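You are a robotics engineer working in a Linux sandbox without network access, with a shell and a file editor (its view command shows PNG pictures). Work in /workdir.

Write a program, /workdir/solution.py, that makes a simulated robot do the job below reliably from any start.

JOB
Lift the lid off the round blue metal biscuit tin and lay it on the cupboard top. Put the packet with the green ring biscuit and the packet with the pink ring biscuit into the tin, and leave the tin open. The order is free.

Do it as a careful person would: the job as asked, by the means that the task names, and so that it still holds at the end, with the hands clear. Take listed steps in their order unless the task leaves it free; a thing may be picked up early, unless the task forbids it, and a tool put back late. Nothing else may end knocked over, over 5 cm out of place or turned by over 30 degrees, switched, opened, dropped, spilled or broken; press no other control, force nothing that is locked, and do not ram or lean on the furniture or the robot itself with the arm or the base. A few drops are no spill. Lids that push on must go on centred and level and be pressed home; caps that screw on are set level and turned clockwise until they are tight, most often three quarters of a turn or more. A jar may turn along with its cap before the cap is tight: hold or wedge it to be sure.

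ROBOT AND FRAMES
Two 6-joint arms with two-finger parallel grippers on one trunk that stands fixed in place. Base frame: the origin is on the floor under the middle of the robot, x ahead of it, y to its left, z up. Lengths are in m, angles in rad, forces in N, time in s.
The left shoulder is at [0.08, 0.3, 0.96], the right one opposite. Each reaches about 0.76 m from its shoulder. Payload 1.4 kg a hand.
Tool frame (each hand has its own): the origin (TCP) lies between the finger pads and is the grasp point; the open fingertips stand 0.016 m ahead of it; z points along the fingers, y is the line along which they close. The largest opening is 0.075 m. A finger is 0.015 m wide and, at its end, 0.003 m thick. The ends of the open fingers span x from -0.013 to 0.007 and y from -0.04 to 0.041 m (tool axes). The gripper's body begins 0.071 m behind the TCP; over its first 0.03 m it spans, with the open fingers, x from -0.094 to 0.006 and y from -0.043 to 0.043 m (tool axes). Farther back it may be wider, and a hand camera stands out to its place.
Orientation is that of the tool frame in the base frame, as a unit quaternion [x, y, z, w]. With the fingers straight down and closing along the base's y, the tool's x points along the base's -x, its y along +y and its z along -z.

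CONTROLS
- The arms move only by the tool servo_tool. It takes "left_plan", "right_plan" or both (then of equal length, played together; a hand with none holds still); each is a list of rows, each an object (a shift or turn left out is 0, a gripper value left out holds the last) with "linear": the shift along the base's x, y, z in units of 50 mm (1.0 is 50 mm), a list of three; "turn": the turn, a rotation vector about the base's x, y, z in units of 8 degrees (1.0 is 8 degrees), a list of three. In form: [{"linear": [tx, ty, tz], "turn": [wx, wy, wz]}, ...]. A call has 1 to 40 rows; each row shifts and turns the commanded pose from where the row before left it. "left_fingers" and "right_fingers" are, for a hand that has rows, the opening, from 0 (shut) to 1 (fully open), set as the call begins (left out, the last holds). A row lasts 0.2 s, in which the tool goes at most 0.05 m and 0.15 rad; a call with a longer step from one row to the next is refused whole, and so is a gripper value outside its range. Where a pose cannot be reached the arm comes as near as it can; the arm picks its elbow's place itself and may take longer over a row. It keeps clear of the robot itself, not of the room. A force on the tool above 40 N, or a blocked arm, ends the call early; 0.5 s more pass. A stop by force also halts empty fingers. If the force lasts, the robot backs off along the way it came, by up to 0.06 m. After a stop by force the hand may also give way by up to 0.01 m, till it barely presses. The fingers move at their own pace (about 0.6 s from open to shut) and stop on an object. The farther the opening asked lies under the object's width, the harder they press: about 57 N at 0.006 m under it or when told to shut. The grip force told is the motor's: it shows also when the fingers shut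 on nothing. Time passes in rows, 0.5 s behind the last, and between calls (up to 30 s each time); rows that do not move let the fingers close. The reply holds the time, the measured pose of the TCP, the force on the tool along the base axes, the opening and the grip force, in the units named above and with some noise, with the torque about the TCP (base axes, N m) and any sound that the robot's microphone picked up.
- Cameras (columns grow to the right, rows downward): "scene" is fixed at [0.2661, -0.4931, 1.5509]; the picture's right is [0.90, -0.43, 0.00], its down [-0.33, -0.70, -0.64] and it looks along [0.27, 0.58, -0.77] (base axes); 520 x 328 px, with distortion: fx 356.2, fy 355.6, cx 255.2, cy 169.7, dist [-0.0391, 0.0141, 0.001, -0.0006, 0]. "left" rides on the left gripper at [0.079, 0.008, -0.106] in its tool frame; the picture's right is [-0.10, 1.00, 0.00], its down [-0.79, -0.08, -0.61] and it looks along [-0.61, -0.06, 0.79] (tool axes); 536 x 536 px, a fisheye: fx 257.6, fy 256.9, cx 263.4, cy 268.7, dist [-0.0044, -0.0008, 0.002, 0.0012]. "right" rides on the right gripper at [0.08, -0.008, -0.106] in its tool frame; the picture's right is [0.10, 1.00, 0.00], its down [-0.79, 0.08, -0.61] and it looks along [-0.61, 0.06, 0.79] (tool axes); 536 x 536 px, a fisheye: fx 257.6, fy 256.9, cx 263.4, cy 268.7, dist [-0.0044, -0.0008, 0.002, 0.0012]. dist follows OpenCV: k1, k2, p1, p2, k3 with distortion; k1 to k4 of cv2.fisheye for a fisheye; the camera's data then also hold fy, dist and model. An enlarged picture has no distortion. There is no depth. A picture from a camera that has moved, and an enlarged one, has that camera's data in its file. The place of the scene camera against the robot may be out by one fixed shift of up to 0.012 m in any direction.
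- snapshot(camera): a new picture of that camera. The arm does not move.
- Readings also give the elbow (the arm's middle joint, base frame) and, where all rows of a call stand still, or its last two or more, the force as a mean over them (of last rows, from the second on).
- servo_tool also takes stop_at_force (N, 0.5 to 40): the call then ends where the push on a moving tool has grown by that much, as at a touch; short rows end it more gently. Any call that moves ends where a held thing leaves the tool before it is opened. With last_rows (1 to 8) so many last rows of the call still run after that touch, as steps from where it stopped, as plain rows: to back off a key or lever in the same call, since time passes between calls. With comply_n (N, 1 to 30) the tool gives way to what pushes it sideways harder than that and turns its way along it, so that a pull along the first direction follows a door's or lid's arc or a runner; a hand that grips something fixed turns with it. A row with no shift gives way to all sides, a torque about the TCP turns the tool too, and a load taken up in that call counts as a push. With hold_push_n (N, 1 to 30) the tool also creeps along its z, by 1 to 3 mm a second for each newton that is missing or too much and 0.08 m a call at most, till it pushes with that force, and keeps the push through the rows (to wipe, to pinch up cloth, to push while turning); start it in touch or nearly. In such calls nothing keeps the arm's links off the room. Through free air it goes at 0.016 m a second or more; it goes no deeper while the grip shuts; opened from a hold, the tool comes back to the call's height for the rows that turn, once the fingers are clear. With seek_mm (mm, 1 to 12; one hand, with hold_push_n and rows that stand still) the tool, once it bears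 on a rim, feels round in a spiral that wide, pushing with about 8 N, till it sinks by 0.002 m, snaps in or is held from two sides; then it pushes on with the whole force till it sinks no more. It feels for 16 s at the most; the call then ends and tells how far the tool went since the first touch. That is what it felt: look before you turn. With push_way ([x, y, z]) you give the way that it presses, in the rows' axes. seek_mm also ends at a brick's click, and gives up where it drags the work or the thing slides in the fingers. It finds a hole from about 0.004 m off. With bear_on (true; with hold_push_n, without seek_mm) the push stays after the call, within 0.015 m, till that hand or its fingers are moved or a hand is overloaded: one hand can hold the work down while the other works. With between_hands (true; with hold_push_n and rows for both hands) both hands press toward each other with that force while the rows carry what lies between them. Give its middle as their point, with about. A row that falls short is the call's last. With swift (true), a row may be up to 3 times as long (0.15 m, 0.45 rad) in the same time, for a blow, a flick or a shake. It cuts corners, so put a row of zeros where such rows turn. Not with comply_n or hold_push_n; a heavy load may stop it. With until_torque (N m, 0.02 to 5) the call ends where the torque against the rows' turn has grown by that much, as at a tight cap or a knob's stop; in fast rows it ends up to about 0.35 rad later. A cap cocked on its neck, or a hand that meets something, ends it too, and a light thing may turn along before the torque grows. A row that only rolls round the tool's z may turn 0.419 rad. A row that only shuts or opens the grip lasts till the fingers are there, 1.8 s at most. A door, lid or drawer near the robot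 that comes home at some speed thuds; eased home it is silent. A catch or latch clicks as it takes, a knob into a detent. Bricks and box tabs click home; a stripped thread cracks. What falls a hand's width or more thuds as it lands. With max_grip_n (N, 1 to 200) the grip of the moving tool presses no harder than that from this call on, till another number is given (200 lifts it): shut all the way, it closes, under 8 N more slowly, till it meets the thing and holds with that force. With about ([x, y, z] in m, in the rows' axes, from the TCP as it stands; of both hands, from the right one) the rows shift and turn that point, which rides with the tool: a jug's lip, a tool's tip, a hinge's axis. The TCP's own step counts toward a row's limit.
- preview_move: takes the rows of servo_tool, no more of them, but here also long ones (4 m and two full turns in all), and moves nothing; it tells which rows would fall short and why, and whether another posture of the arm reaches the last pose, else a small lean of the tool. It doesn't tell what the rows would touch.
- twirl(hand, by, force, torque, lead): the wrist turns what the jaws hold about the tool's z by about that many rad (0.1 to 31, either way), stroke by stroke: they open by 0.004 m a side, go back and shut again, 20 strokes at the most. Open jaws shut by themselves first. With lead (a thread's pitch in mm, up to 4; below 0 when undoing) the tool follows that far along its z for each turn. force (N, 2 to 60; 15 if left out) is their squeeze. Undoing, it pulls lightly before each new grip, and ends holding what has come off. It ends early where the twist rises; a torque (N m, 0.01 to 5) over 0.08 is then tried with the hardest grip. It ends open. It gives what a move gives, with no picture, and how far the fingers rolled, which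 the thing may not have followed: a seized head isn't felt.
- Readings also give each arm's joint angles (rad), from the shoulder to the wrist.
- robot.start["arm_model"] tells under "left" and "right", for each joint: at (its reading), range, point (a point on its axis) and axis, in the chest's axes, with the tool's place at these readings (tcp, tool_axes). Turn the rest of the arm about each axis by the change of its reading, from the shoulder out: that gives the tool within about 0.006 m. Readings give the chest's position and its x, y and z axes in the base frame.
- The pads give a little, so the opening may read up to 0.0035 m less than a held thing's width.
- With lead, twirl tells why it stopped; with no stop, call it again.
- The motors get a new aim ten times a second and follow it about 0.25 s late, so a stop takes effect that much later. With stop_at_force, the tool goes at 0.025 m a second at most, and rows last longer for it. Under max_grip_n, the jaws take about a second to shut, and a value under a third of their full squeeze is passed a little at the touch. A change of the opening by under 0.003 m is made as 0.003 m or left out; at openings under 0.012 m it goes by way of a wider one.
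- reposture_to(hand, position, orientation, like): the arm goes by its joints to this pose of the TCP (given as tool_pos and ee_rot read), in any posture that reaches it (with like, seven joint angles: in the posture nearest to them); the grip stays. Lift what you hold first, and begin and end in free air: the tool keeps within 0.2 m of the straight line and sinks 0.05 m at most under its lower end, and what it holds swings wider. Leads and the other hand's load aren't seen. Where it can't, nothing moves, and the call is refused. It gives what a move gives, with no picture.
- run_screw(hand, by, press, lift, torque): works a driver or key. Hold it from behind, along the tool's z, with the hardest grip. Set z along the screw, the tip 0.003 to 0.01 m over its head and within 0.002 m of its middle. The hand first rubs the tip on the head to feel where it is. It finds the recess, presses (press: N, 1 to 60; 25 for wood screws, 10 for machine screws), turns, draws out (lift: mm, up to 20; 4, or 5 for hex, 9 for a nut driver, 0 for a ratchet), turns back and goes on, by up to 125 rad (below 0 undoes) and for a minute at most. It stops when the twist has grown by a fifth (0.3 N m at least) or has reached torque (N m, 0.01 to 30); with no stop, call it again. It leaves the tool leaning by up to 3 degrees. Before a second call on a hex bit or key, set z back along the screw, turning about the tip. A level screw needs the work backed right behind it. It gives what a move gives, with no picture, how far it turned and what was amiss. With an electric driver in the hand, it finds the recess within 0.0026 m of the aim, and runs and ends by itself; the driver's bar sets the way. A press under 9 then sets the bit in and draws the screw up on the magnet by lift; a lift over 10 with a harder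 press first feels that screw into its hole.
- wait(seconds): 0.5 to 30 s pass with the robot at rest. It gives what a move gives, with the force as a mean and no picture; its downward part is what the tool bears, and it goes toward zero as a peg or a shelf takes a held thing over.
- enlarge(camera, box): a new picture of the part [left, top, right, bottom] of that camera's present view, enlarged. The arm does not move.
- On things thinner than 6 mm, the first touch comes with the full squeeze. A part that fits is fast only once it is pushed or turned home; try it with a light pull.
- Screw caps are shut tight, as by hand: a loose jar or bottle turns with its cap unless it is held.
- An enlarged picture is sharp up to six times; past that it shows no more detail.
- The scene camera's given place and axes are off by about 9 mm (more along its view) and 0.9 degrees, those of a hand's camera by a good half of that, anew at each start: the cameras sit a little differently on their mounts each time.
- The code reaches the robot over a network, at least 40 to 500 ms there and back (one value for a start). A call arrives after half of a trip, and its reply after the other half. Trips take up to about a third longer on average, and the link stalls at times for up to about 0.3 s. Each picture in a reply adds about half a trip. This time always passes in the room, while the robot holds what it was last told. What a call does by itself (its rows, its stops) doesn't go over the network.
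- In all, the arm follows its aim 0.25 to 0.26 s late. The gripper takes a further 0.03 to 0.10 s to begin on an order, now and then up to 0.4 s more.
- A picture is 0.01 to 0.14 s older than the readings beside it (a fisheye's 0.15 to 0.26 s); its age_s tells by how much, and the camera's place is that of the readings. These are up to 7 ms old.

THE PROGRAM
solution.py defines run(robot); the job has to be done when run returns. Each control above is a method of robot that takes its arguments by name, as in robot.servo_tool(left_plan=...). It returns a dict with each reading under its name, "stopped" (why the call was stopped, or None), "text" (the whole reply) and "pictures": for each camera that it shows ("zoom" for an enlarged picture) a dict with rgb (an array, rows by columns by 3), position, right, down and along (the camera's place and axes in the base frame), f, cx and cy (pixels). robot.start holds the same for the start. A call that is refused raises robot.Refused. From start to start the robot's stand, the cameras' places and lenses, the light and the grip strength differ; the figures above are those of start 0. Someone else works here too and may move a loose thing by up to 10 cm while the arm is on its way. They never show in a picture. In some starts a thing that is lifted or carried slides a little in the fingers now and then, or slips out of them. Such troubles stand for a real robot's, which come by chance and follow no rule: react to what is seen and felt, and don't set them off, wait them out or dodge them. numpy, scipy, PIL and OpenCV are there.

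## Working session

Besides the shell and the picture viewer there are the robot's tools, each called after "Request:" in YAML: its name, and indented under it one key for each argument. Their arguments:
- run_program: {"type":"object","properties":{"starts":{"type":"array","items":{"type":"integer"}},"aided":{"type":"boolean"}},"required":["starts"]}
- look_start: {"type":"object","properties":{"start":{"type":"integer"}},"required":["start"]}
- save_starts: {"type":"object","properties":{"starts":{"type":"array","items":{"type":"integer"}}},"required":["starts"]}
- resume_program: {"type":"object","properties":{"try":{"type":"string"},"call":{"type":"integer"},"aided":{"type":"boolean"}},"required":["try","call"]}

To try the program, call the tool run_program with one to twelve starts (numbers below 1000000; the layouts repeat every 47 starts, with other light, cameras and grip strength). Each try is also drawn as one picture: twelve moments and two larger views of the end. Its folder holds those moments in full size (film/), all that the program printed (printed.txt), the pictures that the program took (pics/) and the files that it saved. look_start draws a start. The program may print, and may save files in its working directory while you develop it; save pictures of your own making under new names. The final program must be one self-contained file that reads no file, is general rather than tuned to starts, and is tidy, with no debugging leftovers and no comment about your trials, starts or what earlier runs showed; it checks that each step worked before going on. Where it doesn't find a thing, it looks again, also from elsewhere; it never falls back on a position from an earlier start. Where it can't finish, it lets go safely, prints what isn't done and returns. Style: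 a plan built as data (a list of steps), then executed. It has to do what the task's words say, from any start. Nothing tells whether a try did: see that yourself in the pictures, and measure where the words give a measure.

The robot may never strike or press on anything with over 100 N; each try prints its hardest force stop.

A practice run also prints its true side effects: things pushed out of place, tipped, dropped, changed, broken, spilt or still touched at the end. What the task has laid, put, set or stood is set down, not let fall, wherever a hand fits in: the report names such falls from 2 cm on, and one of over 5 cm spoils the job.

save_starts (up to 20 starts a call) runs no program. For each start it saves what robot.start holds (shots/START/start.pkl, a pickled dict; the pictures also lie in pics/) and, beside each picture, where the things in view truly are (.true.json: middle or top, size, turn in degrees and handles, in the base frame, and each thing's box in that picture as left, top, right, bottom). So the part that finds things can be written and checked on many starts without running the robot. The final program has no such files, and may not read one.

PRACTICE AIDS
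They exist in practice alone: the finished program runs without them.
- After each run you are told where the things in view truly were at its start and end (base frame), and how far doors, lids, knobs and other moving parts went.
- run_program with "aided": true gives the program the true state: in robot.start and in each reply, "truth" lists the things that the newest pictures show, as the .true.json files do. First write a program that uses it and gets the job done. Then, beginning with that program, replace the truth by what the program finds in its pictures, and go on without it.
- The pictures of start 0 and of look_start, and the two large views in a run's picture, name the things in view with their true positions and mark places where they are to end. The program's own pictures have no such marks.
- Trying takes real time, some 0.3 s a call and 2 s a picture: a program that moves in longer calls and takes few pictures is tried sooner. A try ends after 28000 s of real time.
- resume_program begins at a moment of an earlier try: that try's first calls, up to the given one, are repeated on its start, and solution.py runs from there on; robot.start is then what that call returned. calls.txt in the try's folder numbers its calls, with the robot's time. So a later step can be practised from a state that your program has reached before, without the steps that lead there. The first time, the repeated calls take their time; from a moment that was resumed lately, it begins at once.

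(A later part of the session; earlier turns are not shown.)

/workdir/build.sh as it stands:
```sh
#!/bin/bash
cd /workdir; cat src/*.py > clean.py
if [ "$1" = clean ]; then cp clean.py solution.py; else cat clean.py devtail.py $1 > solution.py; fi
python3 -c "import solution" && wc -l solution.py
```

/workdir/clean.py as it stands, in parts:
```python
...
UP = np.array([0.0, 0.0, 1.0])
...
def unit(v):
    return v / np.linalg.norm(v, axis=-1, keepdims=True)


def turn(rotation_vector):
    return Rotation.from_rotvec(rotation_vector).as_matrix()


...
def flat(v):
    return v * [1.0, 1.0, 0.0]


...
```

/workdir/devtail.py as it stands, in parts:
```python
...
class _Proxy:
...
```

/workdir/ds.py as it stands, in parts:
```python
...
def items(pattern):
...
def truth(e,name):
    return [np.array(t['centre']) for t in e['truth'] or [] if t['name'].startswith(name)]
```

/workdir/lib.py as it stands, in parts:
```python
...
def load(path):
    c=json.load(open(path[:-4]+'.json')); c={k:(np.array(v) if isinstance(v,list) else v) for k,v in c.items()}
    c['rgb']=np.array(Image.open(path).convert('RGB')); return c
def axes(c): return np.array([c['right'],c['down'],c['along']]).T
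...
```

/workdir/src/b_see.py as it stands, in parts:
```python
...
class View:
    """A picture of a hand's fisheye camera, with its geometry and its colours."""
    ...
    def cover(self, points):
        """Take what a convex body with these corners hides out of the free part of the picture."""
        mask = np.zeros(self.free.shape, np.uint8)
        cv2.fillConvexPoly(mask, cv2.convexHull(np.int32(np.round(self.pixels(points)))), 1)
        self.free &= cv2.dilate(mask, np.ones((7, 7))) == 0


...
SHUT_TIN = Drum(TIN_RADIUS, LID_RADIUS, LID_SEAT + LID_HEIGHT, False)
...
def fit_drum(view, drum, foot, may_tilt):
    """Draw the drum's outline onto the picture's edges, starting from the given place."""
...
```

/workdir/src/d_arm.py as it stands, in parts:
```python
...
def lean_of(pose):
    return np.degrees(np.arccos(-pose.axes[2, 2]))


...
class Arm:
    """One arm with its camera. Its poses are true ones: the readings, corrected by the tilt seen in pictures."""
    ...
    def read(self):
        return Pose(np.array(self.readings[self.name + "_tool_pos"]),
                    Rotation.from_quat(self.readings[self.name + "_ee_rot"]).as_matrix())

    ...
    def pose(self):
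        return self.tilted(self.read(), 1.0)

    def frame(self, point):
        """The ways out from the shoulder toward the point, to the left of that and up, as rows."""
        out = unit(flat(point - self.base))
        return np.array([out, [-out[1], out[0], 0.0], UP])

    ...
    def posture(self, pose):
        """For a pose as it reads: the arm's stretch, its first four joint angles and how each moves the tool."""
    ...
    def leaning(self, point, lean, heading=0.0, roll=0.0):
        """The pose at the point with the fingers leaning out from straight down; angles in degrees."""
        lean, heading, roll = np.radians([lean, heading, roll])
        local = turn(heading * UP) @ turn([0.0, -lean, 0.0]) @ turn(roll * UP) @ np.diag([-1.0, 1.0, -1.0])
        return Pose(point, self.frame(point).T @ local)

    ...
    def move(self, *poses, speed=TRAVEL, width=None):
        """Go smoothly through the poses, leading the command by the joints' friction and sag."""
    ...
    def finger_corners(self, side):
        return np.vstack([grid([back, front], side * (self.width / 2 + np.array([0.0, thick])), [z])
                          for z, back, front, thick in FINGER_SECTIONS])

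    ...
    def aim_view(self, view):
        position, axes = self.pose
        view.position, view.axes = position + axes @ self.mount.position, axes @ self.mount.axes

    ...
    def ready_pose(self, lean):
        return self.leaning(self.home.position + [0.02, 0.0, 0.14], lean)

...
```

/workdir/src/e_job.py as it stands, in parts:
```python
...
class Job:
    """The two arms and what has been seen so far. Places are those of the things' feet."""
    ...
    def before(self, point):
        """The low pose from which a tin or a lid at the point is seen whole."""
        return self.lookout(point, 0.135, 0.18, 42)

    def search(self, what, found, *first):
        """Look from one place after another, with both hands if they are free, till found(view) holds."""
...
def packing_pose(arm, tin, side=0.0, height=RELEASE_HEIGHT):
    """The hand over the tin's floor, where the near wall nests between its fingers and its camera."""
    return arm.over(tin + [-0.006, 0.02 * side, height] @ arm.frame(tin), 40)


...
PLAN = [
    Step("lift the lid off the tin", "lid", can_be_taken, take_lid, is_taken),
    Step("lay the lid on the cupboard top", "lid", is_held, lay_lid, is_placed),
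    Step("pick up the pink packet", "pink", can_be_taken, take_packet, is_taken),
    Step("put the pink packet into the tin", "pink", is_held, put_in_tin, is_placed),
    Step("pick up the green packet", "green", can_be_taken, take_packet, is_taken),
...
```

View /tmp/m.png

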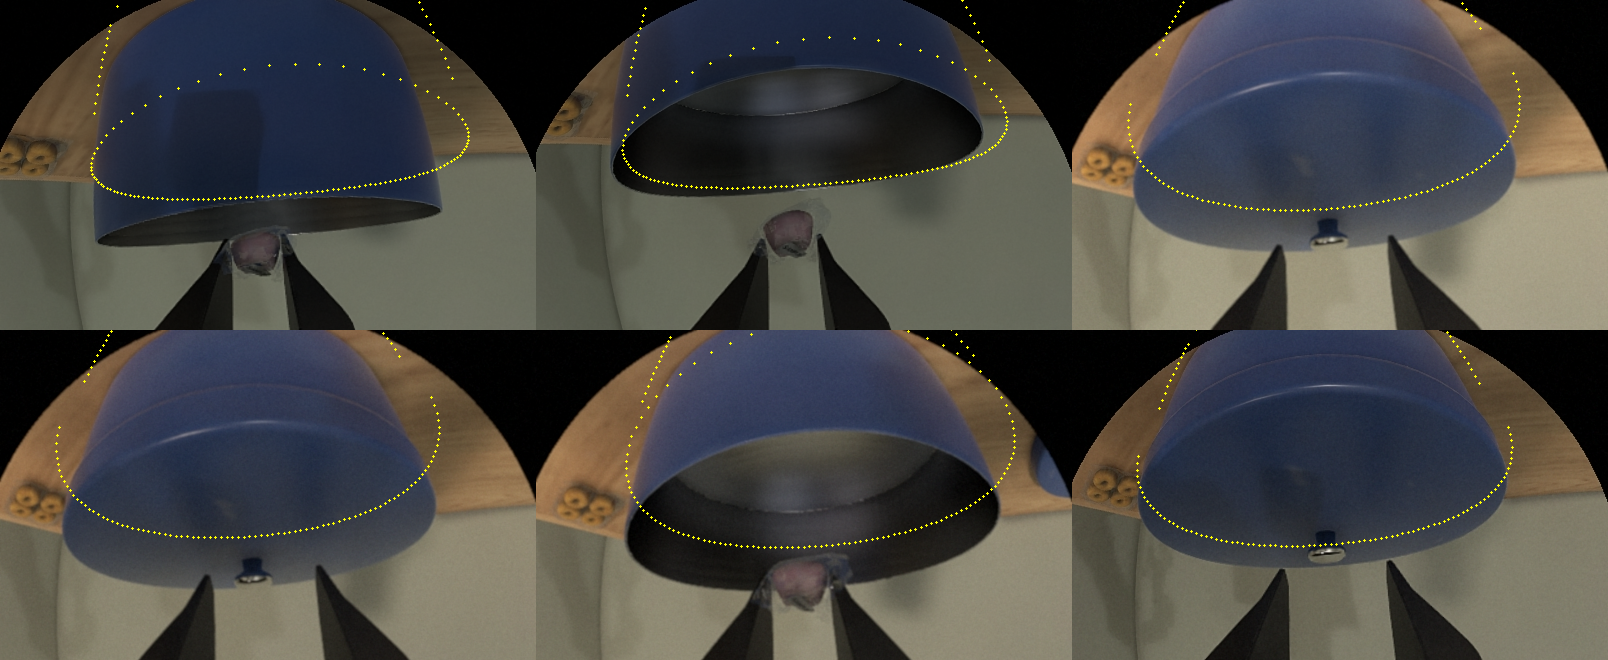

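```bash
cd /workdir && grep -E "^#|pic" runs/019_start22/log.txt | awk '/#58/,/#90/' | sed -E 's/bisc.*//; s/ +/ /g' | cut -c1-170 | head -30; sed -n 58,84p runs/019_start22/calls.txt | tr '\n' ';'
```

```text
#58 t86 l put_in_tin/search to [0.5474 0.1106 0.9839] lean 42 err [-2.2 -1.5 -6.6] deg [-0.1 0.6 -0.2] w 0.0313 F [-0.4, -0.2, -2.4]
 pic 059_left 
#60 t88 l put_in_tin to [0.662 0.0501 0.9347] lean 48 err [1.3 1.7 5.3] deg [ 0.3 -0.6 0.3] w 0.0313 F [-13.6, 6.3, -3.7]
 pic 061_left 
#62 t90 l recover/get_clear/rise to [0.6638 0.0512 0.9547] lean 50 err [ 0.2 0.6 -0.8] deg [0.2 0.2 0.3] w 0.0313 F [11.0, -3.8, 1.6]
 pic 063_left 
#64 t92 l put_in_tin/search to [0.5485 0.1145 0.9847] lean 42 err [ 1.5 -1.5 2.8] deg [ 0.2 -0.4 -0.1] w 0.0313 F [7.6, -2.7, 1.3]
 pic 065_left 
#66 t95 l put_in_tin to [0.6606 0.0489 0.9296] lean 47 err [-1. 0.3 5.9] deg [ 0. -0.6 0.1] w 0.0313 F [-15.0, 6.1, -3.7]
 pic 067_left 
#68 t97 l recover/get_clear/rise to [0.6598 0.0495 0.9496] lean 49 err [-1.8 0.1 -7.2] deg [-0.1 0.9 0.1] w 0.0313 F [-4.1, 2.8, -2.9]
 pic 069_left 
#70 t99 l put_in_tin/search to [0.5473 0.1136 0.9796] lean 42 err [ 2.7 -2.9 2.7] deg [ 0. -0.4 -0.3] w 0.0313 F [1.0, -0.7, 0.6]
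 pic 071_left 
#72 t102 l put_in_tin to [0.6615 0.0489 0.9329] lean 48 err [-2.1 1.6 -3.3] deg [-0.1 0.3 0.1] w 0.0313 F [-12.2, 6.1, -3.0]
 pic 073_left 
#74 t104 l recover/get_clear/rise to [0.6602 0.0511 0.9529] lean 49 err [-0.8 0.7 -1.5] deg [-0.1 0.1 -0.1] w 0.0313 F [-6.5, 3.5, -2.4]
 pic 075_left 
#76 t106 l put_in_tin/search to [0.5481 0.1136 0.9829] lean 42 err [ 3.6 -0.5 4.4] deg [-0.1 -0.6 -0. ] w 0.0313 F [5.1, -2.6, 2.3]
 pic 077_left 
 pic 079_left 
#80 t111 l put_in_tin to [0.6621 0.0489 0.9349] lean 48 err [-2.2 2.8 -3.9] deg [0.1 0.6 0.2] w 0.0313 F [-5.7, 2.6, -2.4]
 pic 081_left 
 pic 083_left 
#84 t115 l put_in_tin/descend to [0.6626 0.0402 0.8444] lean 43 err [1.6 0.4 1.6] deg [ 0.1 -0.7 0.2] w 0.0313 F [3.0, -0.9, 0.8]
#85 t116 l put_in_tin/descend to [0.6626 0.0402 0.8364] lean 43 err [-0.3 0.4 2. ] deg [ 0.1 -0. 0.2] w 0.0313 F [2.0, -0.2, -0.2]
#86 grip (0.068,) {} w 0.068 0.1 at [0.6625 0.041 0.8382]
#87 t121 l put_in_tin to [0.6626 0.0402 0.9374] lean 49 err [ 0.8 -0.2 -1.3] deg [ 0.3 0.2 -0.4] w 0.0683 F [11.3, -4.3, 0.4]
#88 t123 l put_in_tin/find_packet/search to [0.5825 0.0933 1.0674] lean 44 err [ 0.2 -1.9 4.1] deg [ 0. -0.8 -0.4] w 0.0683 F [-3.6, 0.6, -3.3]
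 pic 089_left 
58 85.6 s servo_tool;59 85.6 s snapshot;60 88.5 s servo_tool;61 88.5 s snapshot;62 89.8 s servo_tool;63 89.8 s snapshot;64 92.4 s servo_tool;65 92.5 s snapshot;66 95.4 s servo_tool;67 95.4 s snapshot;68 96.7 s servo_tool;69 96.7 s snapshot;70 99.4 s servo_tool;71 99.5 s snapshot;72 102.4 s servo_tool;73 102.4 s snapshot;74 103.7 s servo_tool;75 103.8 s snapshot;76 106.3 s servo_tool;77 106.4 s snapshot;78 107.5 s wait;79 107.5 s snapshot;80 110.6 s servo_tool;81 110.7 s snapshot;82 111.7 s wait;83 111.8 s snapshot;84 115.1 s servo_tool;
```

```bash
cd /workdir && cat > solution.py <<'E'
import numpy as np
def run(robot):
    out=[]
    for k in range(36):
        r=robot.snapshot(camera="left")
        if k==0: print([x for x in r if x!='text'], r['text'][:300])
        P=[t["centre"] for t in r["truth"] if t["name"][:4]=="samp" and t["centre"][2]>0.86]
        out.append("%s %s %.4f %s"%(r.get("time_s"),P[0][2] if P else None,r["pictures"]["left"]["position"][2],r.get("left_ft_force",[0])[0]))
    print('; '.join(out))
E
```

```text
(no output)
```

Request:
resume_program:
  try: "019_start22"
  call: 66
  aided: true

```text
start 22: the program ran to its end; ended at 99 s after 36 calls; force stops 0; side effects: sample packet is still touched; picture: runs/020_start22/film.png
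truly, at the start (base frame, m): biscuit tin middle [0.68, 0.05, 0.842], turned 0.0 degrees; sample packet middle [0.57, 0.18, 0.809], turned 0.0 degrees; sample packet middle [0.535, 0.09, 0.809], turned 0.0 degrees; four-ring packet middle [0.6, -0.13, 0.807], turned 0.0 degrees; lid middle [0.68, 0.05, 0.888], turned 0.0 degrees
truly, at the end (base frame, m): biscuit tin middle [0.678, 0.05, 0.842], turned 0.0 degrees; sample packet middle [0.57, 0.18, 0.809], turned 0.0 degrees; sample packet middle [0.664, 0.042, 0.92]; four-ring packet middle [0.6, -0.13, 0.807], turned 0.0 degrees; lid middle [0.719, 0.33, 0.817], turned 25.0 degrees
truly, parts that move: right stock cupboard door turns from 0 (shut) to 108 (open) degrees: 0 at the start, 0 to 0 on the way, 0 at the end
['stopped', 'taken', 'truth', 'pictures'] taken
None 0.889 0.9485 0; None 0.893 0.9489 0; None 0.896 0.9493 0; None 0.899 0.9492 0; None 0.903 0.9491 0; None 0.906 0.9491 0; None 0.91 0.9491 0; None 0.913 0.9490 0; None 0.916 0.9491 0; None 0.919 0.9506 0; None 0.92 0.9510 0; None 0.92 0.9510 0; None 0.92 0.9510 0; None 0.92 0.9510 0; None 0.92 0.9510 0; None 0.92 0.9510 0; None 0.92 0.9510 0; None 0.92 0.9510 0; None 0.92 0.9510 0; None 0.92 0.9510 0; None 0.92 0.9510 0; None 0.92 0.9510 0; None 0.92 0.9510 0; None 0.92 0.9510 0; None 0.92 0.9510 0; None 0.92 0.9510 0; None 0.92 0.9510 0; None 0.92 0.9510 0; None 0.92 0.9510 0; None 0.92 0.9510 0; None 0.92 0.9510 0; None 0.92 0.9510 0; None 0.92 0.9510 0; None 0.92 0.9510 0; None 0.92 0.9510 0; None 0.92 0.9510 0
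```

```bash
cd /workdir && cat > x1.py <<'E'

def run(robot):
    global _F
    _F = open('log.txt', 'w')
    st = pickle.load(open('/workdir/shots/22/start.pkl','rb')) if False else None
    px = _Proxy(robot)
    job = Job(px); arm = job.arm
    job.search("tin", bool)
    job.search("tin", bool, job.before(job.tin))
    tin = job.tin.copy(); tilt = arm.tilt.copy()
    def probe(tag):
        out = []
        for k in range(2):
            v = View(px.snapshot(camera="left")["pictures"]["left"]); arm.aim_view(v)
            for c in (arm.finger_corners(1), arm.finger_corners(-1)): v.cover(c @ arm.pose.axes.T + arm.pose.position)
            f = max((fit_drum(v, SHUT_TIN, tin + [0, 0, z], True) for z in (0, 0.01, 0.02, 0.03, 0.04)), key=lambda f: f.support)
            out.append("%s %s %.2f" % (np.round(arm.frame(tin) @ (f.foot - tin) * 1000), np.degrees(arm.frame(tin) @ f.tilt)[:2].round(1), f.support))
            if k == 0:
                q = np.array(arm.readings["left_joint angles"]); F = arm.readings["left_ft_force"]
                arm.readings.update(px.wait(seconds=1.5))
        print(tag, "s %.3f" % arm.posture(arm.read())[0], q[[1, 3, 4]], (np.array(arm.readings["left_joint angles"]) - q)[[1, 3, 4]], F[0], " -> ".join(out))
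    for speed, extra in ((0.12, 0), (0.06, 0), (0.12, 3), (0.12, 7), (0.18, 0)):
        p = packing_pose(arm, tin, 0, 0.17)
        p = arm.leaning(p.position, lean_of(p) + extra)
        arm.move(p, speed=speed); probe("%s +%d" % (speed, extra))
        arm.move(job.before(tin), speed=speed); probe("   back")
E
./build.sh x1.py
```

```text
1045 solution.py
```

Request:
run_program:
  starts: [22]
  aided: true

```text
start 22: the program ran to its end; ended at 62 s after 47 calls; force stops 0; side effects: none; picture: runs/021_start22/film.png
truly, at the start (base frame, m): biscuit tin middle [0.68, 0.05, 0.842], turned 0.0 degrees; sample packet middle [0.57, 0.18, 0.809], turned 0.0 degrees; sample packet middle [0.535, 0.09, 0.809], turned 0.0 degrees; four-ring packet middle [0.6, -0.13, 0.807], turned 0.0 degrees; lid middle [0.68, 0.05, 0.888], turned 0.0 degrees
truly, at the end (base frame, m): biscuit tin middle [0.68, 0.05, 0.842], turned 0.0 degrees; sample packet middle [0.57, 0.18, 0.809], turned 0.0 degrees; sample packet middle [0.535, 0.09, 0.809], turned 0.0 degrees; lid middle [0.68, 0.05, 0.888], turned 0.0 degrees; four-ring packet middle [0.6, -0.13, 0.807], turned 0.0 degrees
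0.12 +0 s 0.505 [0.967 0.661 0.524] [ 0.    -0.008  0.   ] -11.8 [13. -4. 20.] [-0.3 -2.7] 0.94 -> [ 3. -4.  2.] [-0.2 -0.4] 1.00
   back s 0.439 [0.476 1.347 0.513] [0. 0. 0.] 5.8 [-1.  0. -1.] [-0.   0.2] 1.00 -> [-0.  1.  0.] [-0.1  0.1] 1.00
0.06 +0 s 0.507 [0.991 0.613 0.55 ] [ 0.002  0.008 -0.002] 12.9 [ 6. -3.  4.] [-0.3 -0.7] 1.00 -> [ 4. -2.  4.] [-0.3 -0.4] 1.00
   back s 0.439 [0.471 1.349 0.518] [0. 0. 0.] 4.7 [-0.  3.  0.] [-0.1  0.1] 1.00 -> [-0.  3.  0.] [-0.1  0. ] 1.00
0.12 +3 s 0.494 [0.885 0.834 0.365] [ 0.    -0.001  0.   ] -9.1 [ 1. -2.  2.] [-0.2 -0.3] 1.00 -> [ 1. -2.  2.] [-0.2 -0.2] 1.00
   back s 0.439 [0.48  1.344 0.52 ] [0. 0. 0.] 1.3 [-0.  1. -0.] [-0.  0.] 1.00 -> [-1.  2. -0.] [-0.   0.1] 1.00
0.12 +7 s 0.480 [0.822 0.995 0.202] [0. 0. 0.] -8.7 [ 0. -3.  2.] [-0.3 -0.2] 1.00 -> [-0. -2.  2.] [-0.3 -0.2] 1.00
   back s 0.438 [0.476 1.354 0.504] [0. 0. 0.] 6.5 [-0.  3.  0.] [-0.1  0. ] 1.00 -> [-0.  3.  0.] [-0.1  0. ] 1.00
0.18 +0 s 0.505 [0.967 0.658 0.529] [ 0.    -0.012  0.   ] -15.7 [17. -1. 28.] [-0.2 -3.9] 0.94 -> [ 3. -2.  2.] [-0.3 -0.4] 1.00
   back s 0.441 [0.48  1.33  0.529] [0.    0.005 0.   ] 8.2 [-13.   1. -15.] [-0.1  1.9] 0.99 -> [-0.  1.  0.] [-0.1  0. ] 1.00
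```

```bash
cd /workdir && cat > x1.py <<'E'

def put_in_tin(job, colour):
    arm = job.arm; px = arm.robot
    job.search("tin", bool, job.before(job.tin))
    tin = job.tin.copy()
    def off(r):
        P = [t["centre"] for t in r["truth"] if t["name"][:4] == "samp" and t["centre"][2] > 0.86]
        return round((P[0][2] - arm.pose.position[2]) * 1000)
    old = Arm.play
    Arm.play = lambda s, rows, width=None, **o: (setattr(s, "n", len(rows) - 1), old(s, rows[:-1] or rows, width, **o))
    def go(pose, speed):
        q0 = np.array(arm.readings["left_joint angles"])
        arm.move(pose, speed=speed); F = arm.readings["left_ft_force"]
        a = off(px.snapshot(camera="left"))
        arm.readings.update(px.wait(seconds=1.5))
        b = off(px.snapshot(camera="left"))
        q = np.array(arm.readings["left_joint angles"])
        print("v %.2f T %.1f dq %s rate %.2f s %.3f F %s lag %d (%d)" % (speed, arm.n * .2, (q - q0)[[0, 1, 3, 4]].round(2), (q - q0)[3] / arm.n / .2, arm.posture(arm.read())[0], F[0], a - b, b))
    for speed, extra in ((0.12, 0), (0.09, 0), (0.06, 0), (0.12, 3), (0.12, 7), (0.2, 7)):
        p = packing_pose(arm, tin, 0, 0.17)
        go(arm.leaning(p.position, lean_of(p) + extra), speed)
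        go(job.before(tin), speed)
    for speed in (0.12, 0.18):
        go(arm.ready_pose(40), speed); go(job.before(tin), speed)
    raise SystemError
PLAN[3] = PLAN[3]._replace(act=put_in_tin)
E
./build.sh x1.py
```

```text
1045 solution.py
```

Request:
run_program:
  starts: [22]
  aided: true

```text
start 22: the program ran to its end; ended at 60 s after 44 calls; force stops 0; side effects: none; picture: runs/022_start22/film.png
truly, at the start (base frame, m): biscuit tin middle [0.68, 0.05, 0.842], turned 0.0 degrees; sample packet middle [0.57, 0.18, 0.809], turned 0.0 degrees; sample packet middle [0.535, 0.09, 0.809], turned 0.0 degrees; four-ring packet middle [0.6, -0.13, 0.807], turned 0.0 degrees; lid middle [0.68, 0.05, 0.888], turned 0.0 degrees
truly, at the end (base frame, m): biscuit tin middle [0.68, 0.05, 0.842], turned 0.0 degrees; sample packet middle [0.57, 0.18, 0.809], turned 0.0 degrees; sample packet middle [0.535, 0.09, 0.809], turned 0.0 degrees; four-ring packet middle [0.6, -0.13, 0.807], turned 0.0 degrees; lid middle [0.68, 0.05, 0.888], turned 0.0 degrees
Could not lift the lid off the tin: it is not in the fingers
Could not lift the lid off the tin: the lid is not where it was
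Could not lift the lid off the tin: the lid is not where it was
Could not lift the lid off the tin: the lid is not where it was
Could not lift the lid off the tin: the lid is not where it was
Not done: lift the lid off the tin
Not done: lay the lid on the cupboard top
Not done: pick up the pink packet
Not done: put the pink packet into the tin
Not done: pick up the green packet
Not done: put the green packet into the tin
```

```bash
cd /workdir && cat >> x1.py <<'E'
_v = Arm.view
Arm.view = lambda s: (s.readings.update(s.robot.wait(seconds=1.0)), _v(s))[1]
E
./build.sh x1.py
```

```text
1047 solution.py
```

Request:
run_program:
  starts: [22]
  aided: true

```text
start 22: the program ran to its end; ended at 149 s after 107 calls; force stops 0; side effects: sample packet is still touched; picture: runs/023_start22/film.png
truly, at the start (base frame, m): biscuit tin middle [0.68, 0.05, 0.842], turned 0.0 degrees; sample packet middle [0.57, 0.18, 0.809], turned 0.0 degrees; sample packet middle [0.535, 0.09, 0.809], turned 0.0 degrees; four-ring packet middle [0.6, -0.13, 0.807], turned 0.0 degrees; lid middle [0.68, 0.05, 0.888], turned 0.0 degrees
truly, at the end (base frame, m): biscuit tin middle [0.678, 0.05, 0.842], turned 0.0 degrees; sample packet middle [0.57, 0.18, 0.809], turned 0.0 degrees; sample packet middle [0.559, 0.106, 0.968]; four-ring packet middle [0.6, -0.13, 0.807], turned 0.0 degrees; lid middle [0.692, 0.345, 0.817], turned 27.0 degrees
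truly, parts that move: left stock cupboard door turns from 0 (shut) to 108 (open) degrees: 0 at the start, 0 to 0 on the way, 0 at the end; right stock cupboard door turns from 0 (shut) to 108 (open) degrees: 0 at the start, 0 to 0 on the way, 0 at the end
v 0.12 T 1.6 dq [-0.01  0.52 -0.76  0.06] rate -0.47 s 0.508 F -14.5 lag -34 (-20)
v 0.12 T 1.6 dq [-0.   -0.52  0.77 -0.05] rate 0.48 s 0.437 F 9.3 lag 13 (-18)
v 0.09 T 2.2 dq [-0.    0.51 -0.74  0.04] rate -0.34 s 0.507 F -13.0 lag -14 (-19)
v 0.09 T 2.2 dq [ 0.01 -0.52  0.76 -0.06] rate 0.34 s 0.435 F -1.4 lag 1 (-18)
v 0.06 T 3.4 dq [-0.    0.54 -0.81  0.08] rate -0.24 s 0.509 F -13.3 lag -14 (-20)
v 0.06 T 3.4 dq [ 0.   -0.53  0.8  -0.08] rate 0.23 s 0.437 F 4.6 lag 0 (-18)
v 0.12 T 1.6 dq [-0.    0.43 -0.56 -0.1 ] rate -0.35 s 0.496 F -11.1 lag 0 (-18)
v 0.12 T 1.6 dq [-0.   -0.43  0.54  0.11] rate 0.34 s 0.439 F 9.6 lag 0 (-18)
v 0.12 T 1.6 dq [ 0.    0.34 -0.34 -0.29] rate -0.22 s 0.479 F -12.9 lag 0 (-17)
v 0.12 T 1.6 dq [ 0.   -0.34  0.36  0.28] rate 0.23 s 0.437 F 6.0 lag 0 (-17)
v 0.20 T 1.0 dq [-0.01  0.34 -0.35 -0.28] rate -0.35 s 0.478 F 1.8 lag 0 (-18)
v 0.20 T 1.0 dq [ 0.01 -0.34  0.36  0.28] rate 0.36 s 0.436 F 6.6 lag 0 (-18)
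v 0.12 T 3.0 dq [-0.36 -0.62  0.52  0.13] rate 0.17 s 0.351 F 3.6 lag 0 (-17)
v 0.12 T 3.0 dq [ 0.35  0.6  -0.52 -0.12] rate -0.17 s 0.437 F -5.6 lag 0 (-17)
v 0.18 T 2.0 dq [-0.36 -0.61  0.53  0.11] rate 0.27 s 0.349 F 3.5 lag 0 (-16)
v 0.18 T 2.0 dq [ 0.36  0.61 -0.53 -0.11] rate -0.27 s 0.436 F -5.5 lag 1 (-18)
Traceback (most recent call last):
  File "solution.py", line 1017, in run
    _run(_Proxy(robot))
    ~~~~^^^^^^^^^^^^^^^
  File "solution.py", line 960, in run
    if not attempt(step.name, step.act, step.thing):
           ~~~~~~~^^^^^^^^^^^^^^^^^^^^^^^^^^^^^^^^^
  File "solution.py", line 948, in attempt
    act(job, *arguments)
    ~~~^^^^^^^^^^^^^^^^^
  File "solution.py", line 1044, in put_in_tin
    raise SystemError
SystemError
```

```bash
cd /workdir && cat > t_err.py <<'E'
from ds import *
from clean import *
import re
rows=[]
for run in sorted(glob.glob('runs/01[4589]_*')):
    tilt={}; last=np.zeros(3)
    for l in open(run+'/log.txt'):
        m=re.match(r'  pic (\d+)',l)
        if m: n=int(m.group(1)); tilt[n]=[last,last]
        m=re.search(r"LOOK.*tilt \[(.*?)\]",l)
        if m: last=np.radians(np.array(m.group(1).split(),float)); tilt[n][1]=last
    for e in items(run[5:]):
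        P=[p for p in truth(e,'samp') if p[2]>0.93]
        if P and e['tool'][0][2]>0.965 and e['tool'][0][2]<1:
            p,R=e['tool']; out=unit(flat(p-[0.06,0.3 if e['name']=='left' else -0.3,0])); B=np.array([out,[-out[1],out[0],0],UP])
            R0=turn(-tilt[e['n']][0]@B)@R; p0=p-0.2*(R-R0)[:,2]
            t=tilt[e['n']][1]; d=B@((turn(t@B)@R0-R0)[:,2])
            rows.append(np.r_[B@(P[0]-p0),d,t[:2],e['name']=='left'])
A=np.array(rows); print(len(A))
for k in range(3):
    X=np.c_[A[:,3+k],np.ones(len(A))]; c=np.linalg.lstsq(X,A[:,k],rcond=None)[0]
    print(k,'lever,const',c,'sd raw %.4f fit %.4f'%(A[:,k].std(),(A[:,k]-X@c).std()))
print(np.degrees(A[:,6:8]).mean(0),np.degrees(A[:,6:8]).std(0))
E
python3 t_err.py; python3 - <<'E'
import pickle,numpy as np,re
R=pickle.load(open('/tmp/C.pkl','rb'))
import collections
D=collections.defaultdict(list)
for f,who,a in R:
    if a[2,5]>0.8: D[f.split('/')[1]+f[-6]].append('%s%+.0f/%+.0f/%+.0f'%(who[5],a[2,0],a[2,1],a[2,2]))
for k,v in D.items():
    if k.startswith(('019','018')):
        t=re.findall(r"tilt \[(.*?)\]",open('/workdir/runs/'+k[:-1]+'/log.txt').read())
        print(k,t[1] if k[-1]=='f' else t[-2],' '.join(v[:5]))
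E
```

```text
76
0 lever,const [-0.007  0.001] sd raw 0.0027 fit 0.0027
1 lever,const [0.018 0.001] sd raw 0.0044 fit 0.0044
2 lever,const [ 0.292 -0.006] sd raw 0.0087 fit 0.0033
[1.182 1.533] [2.219 2.278]
018_start1f 1.6 0.7 0.  l-1/-3/+2 p+1/-1/+0 n-1/-7/+1 p+1/-1/-1 n-0/+0/+0
018_start11f -1.5  0.4  0.  l-1/+1/+2 p+1/+1/+0 n-1/-3/+1 p+0/-2/+1 n-1/+4/+0
018_start2f  0.4 -3.4  0.  l+2/-3/+1 p+1/-2/-0 n+3/-8/+0 p+1/-2/-1 n+4/-1/+2
018_start6f 2.9 1.  0.  l+0/+1/+3
018_start6h 0.6 0.7 0.  p+1/+3/-0 n-1/+3/+1 p-0/+0/+2 n-0/-0/+0
019_start15f -3.9 -0.8  0.  l-2/+17/+3 l-1/+16/+3 l-1/+18/+4 l-1/+17/+3 l-2/+17/+3
019_start17f 5.6 1.1 0.  l-0/-3/+2 p+1/-1/-1 n+1/-10/+2 p+1/-2/-1 n+1/-3/+1
019_start18f 2.3 0.1 0.  l-2/-3/+3
019_start18h  1.7 -1.2  0.  p+19/-51/+2 n+0/+9/+0 p+0/-3/-8 n+3/+4/+1
019_start19f 1.2 4.7 0.  l+4/-4/+4 p+4/+0/+14 p+1/-1/+1 n+5/-11/+4 p+5/+1/+9
019_start20f  2.2 -2.5  0.  l+1/-1/+1 p+0/-1/-1 n+2/-5/+1 p+0/-2/-1 n+2/+1/+1
019_start21f  1.9 -1.7  0.  l-0/-5/+1
019_start21h 2.2 0.3 0.  p+2/-2/-4 n-0/-4/+1 p+5/-4/+1 n-1/-8/+0
019_start22f 4.4 4.3 0.  l+11/-3/+29 l+8/-5/+17 l+7/-5/+5 p-0/-2/+1 n+4/-8/+3
019_start23f  0.  -0.1  0.  l-1/+13/+2 l-0/+9/+2 p+1/+1/+1 n+1/+5/+1 p-3/-1/-1
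019_start24f -0.8  4.2  0.  l+6/-3/+15 l+2/-4/+2 p+0/-0/+0 n+3/-8/+2 p+2/-1/-1
019_start25f 4.9 3.6 0.  l+2/-2/+3 p+0/-3/+1 n+6/-5/+9 n+5/-5/+8 p-1/-2/-1
019_start26f 0.4 2.5 0.  l+1/+3/+7 p+0/-0/+1 n+1/-3/+2 p-0/-1/-0 n+1/+5/+3
019_start27f  2.4 -5.3  0.  l-0/+1/-3
019_start27h  0.8 -0.5  0.  p-3/-3/+3 n-1/+11/+2 p-6/+7/+6 n+1/+7/+2
```

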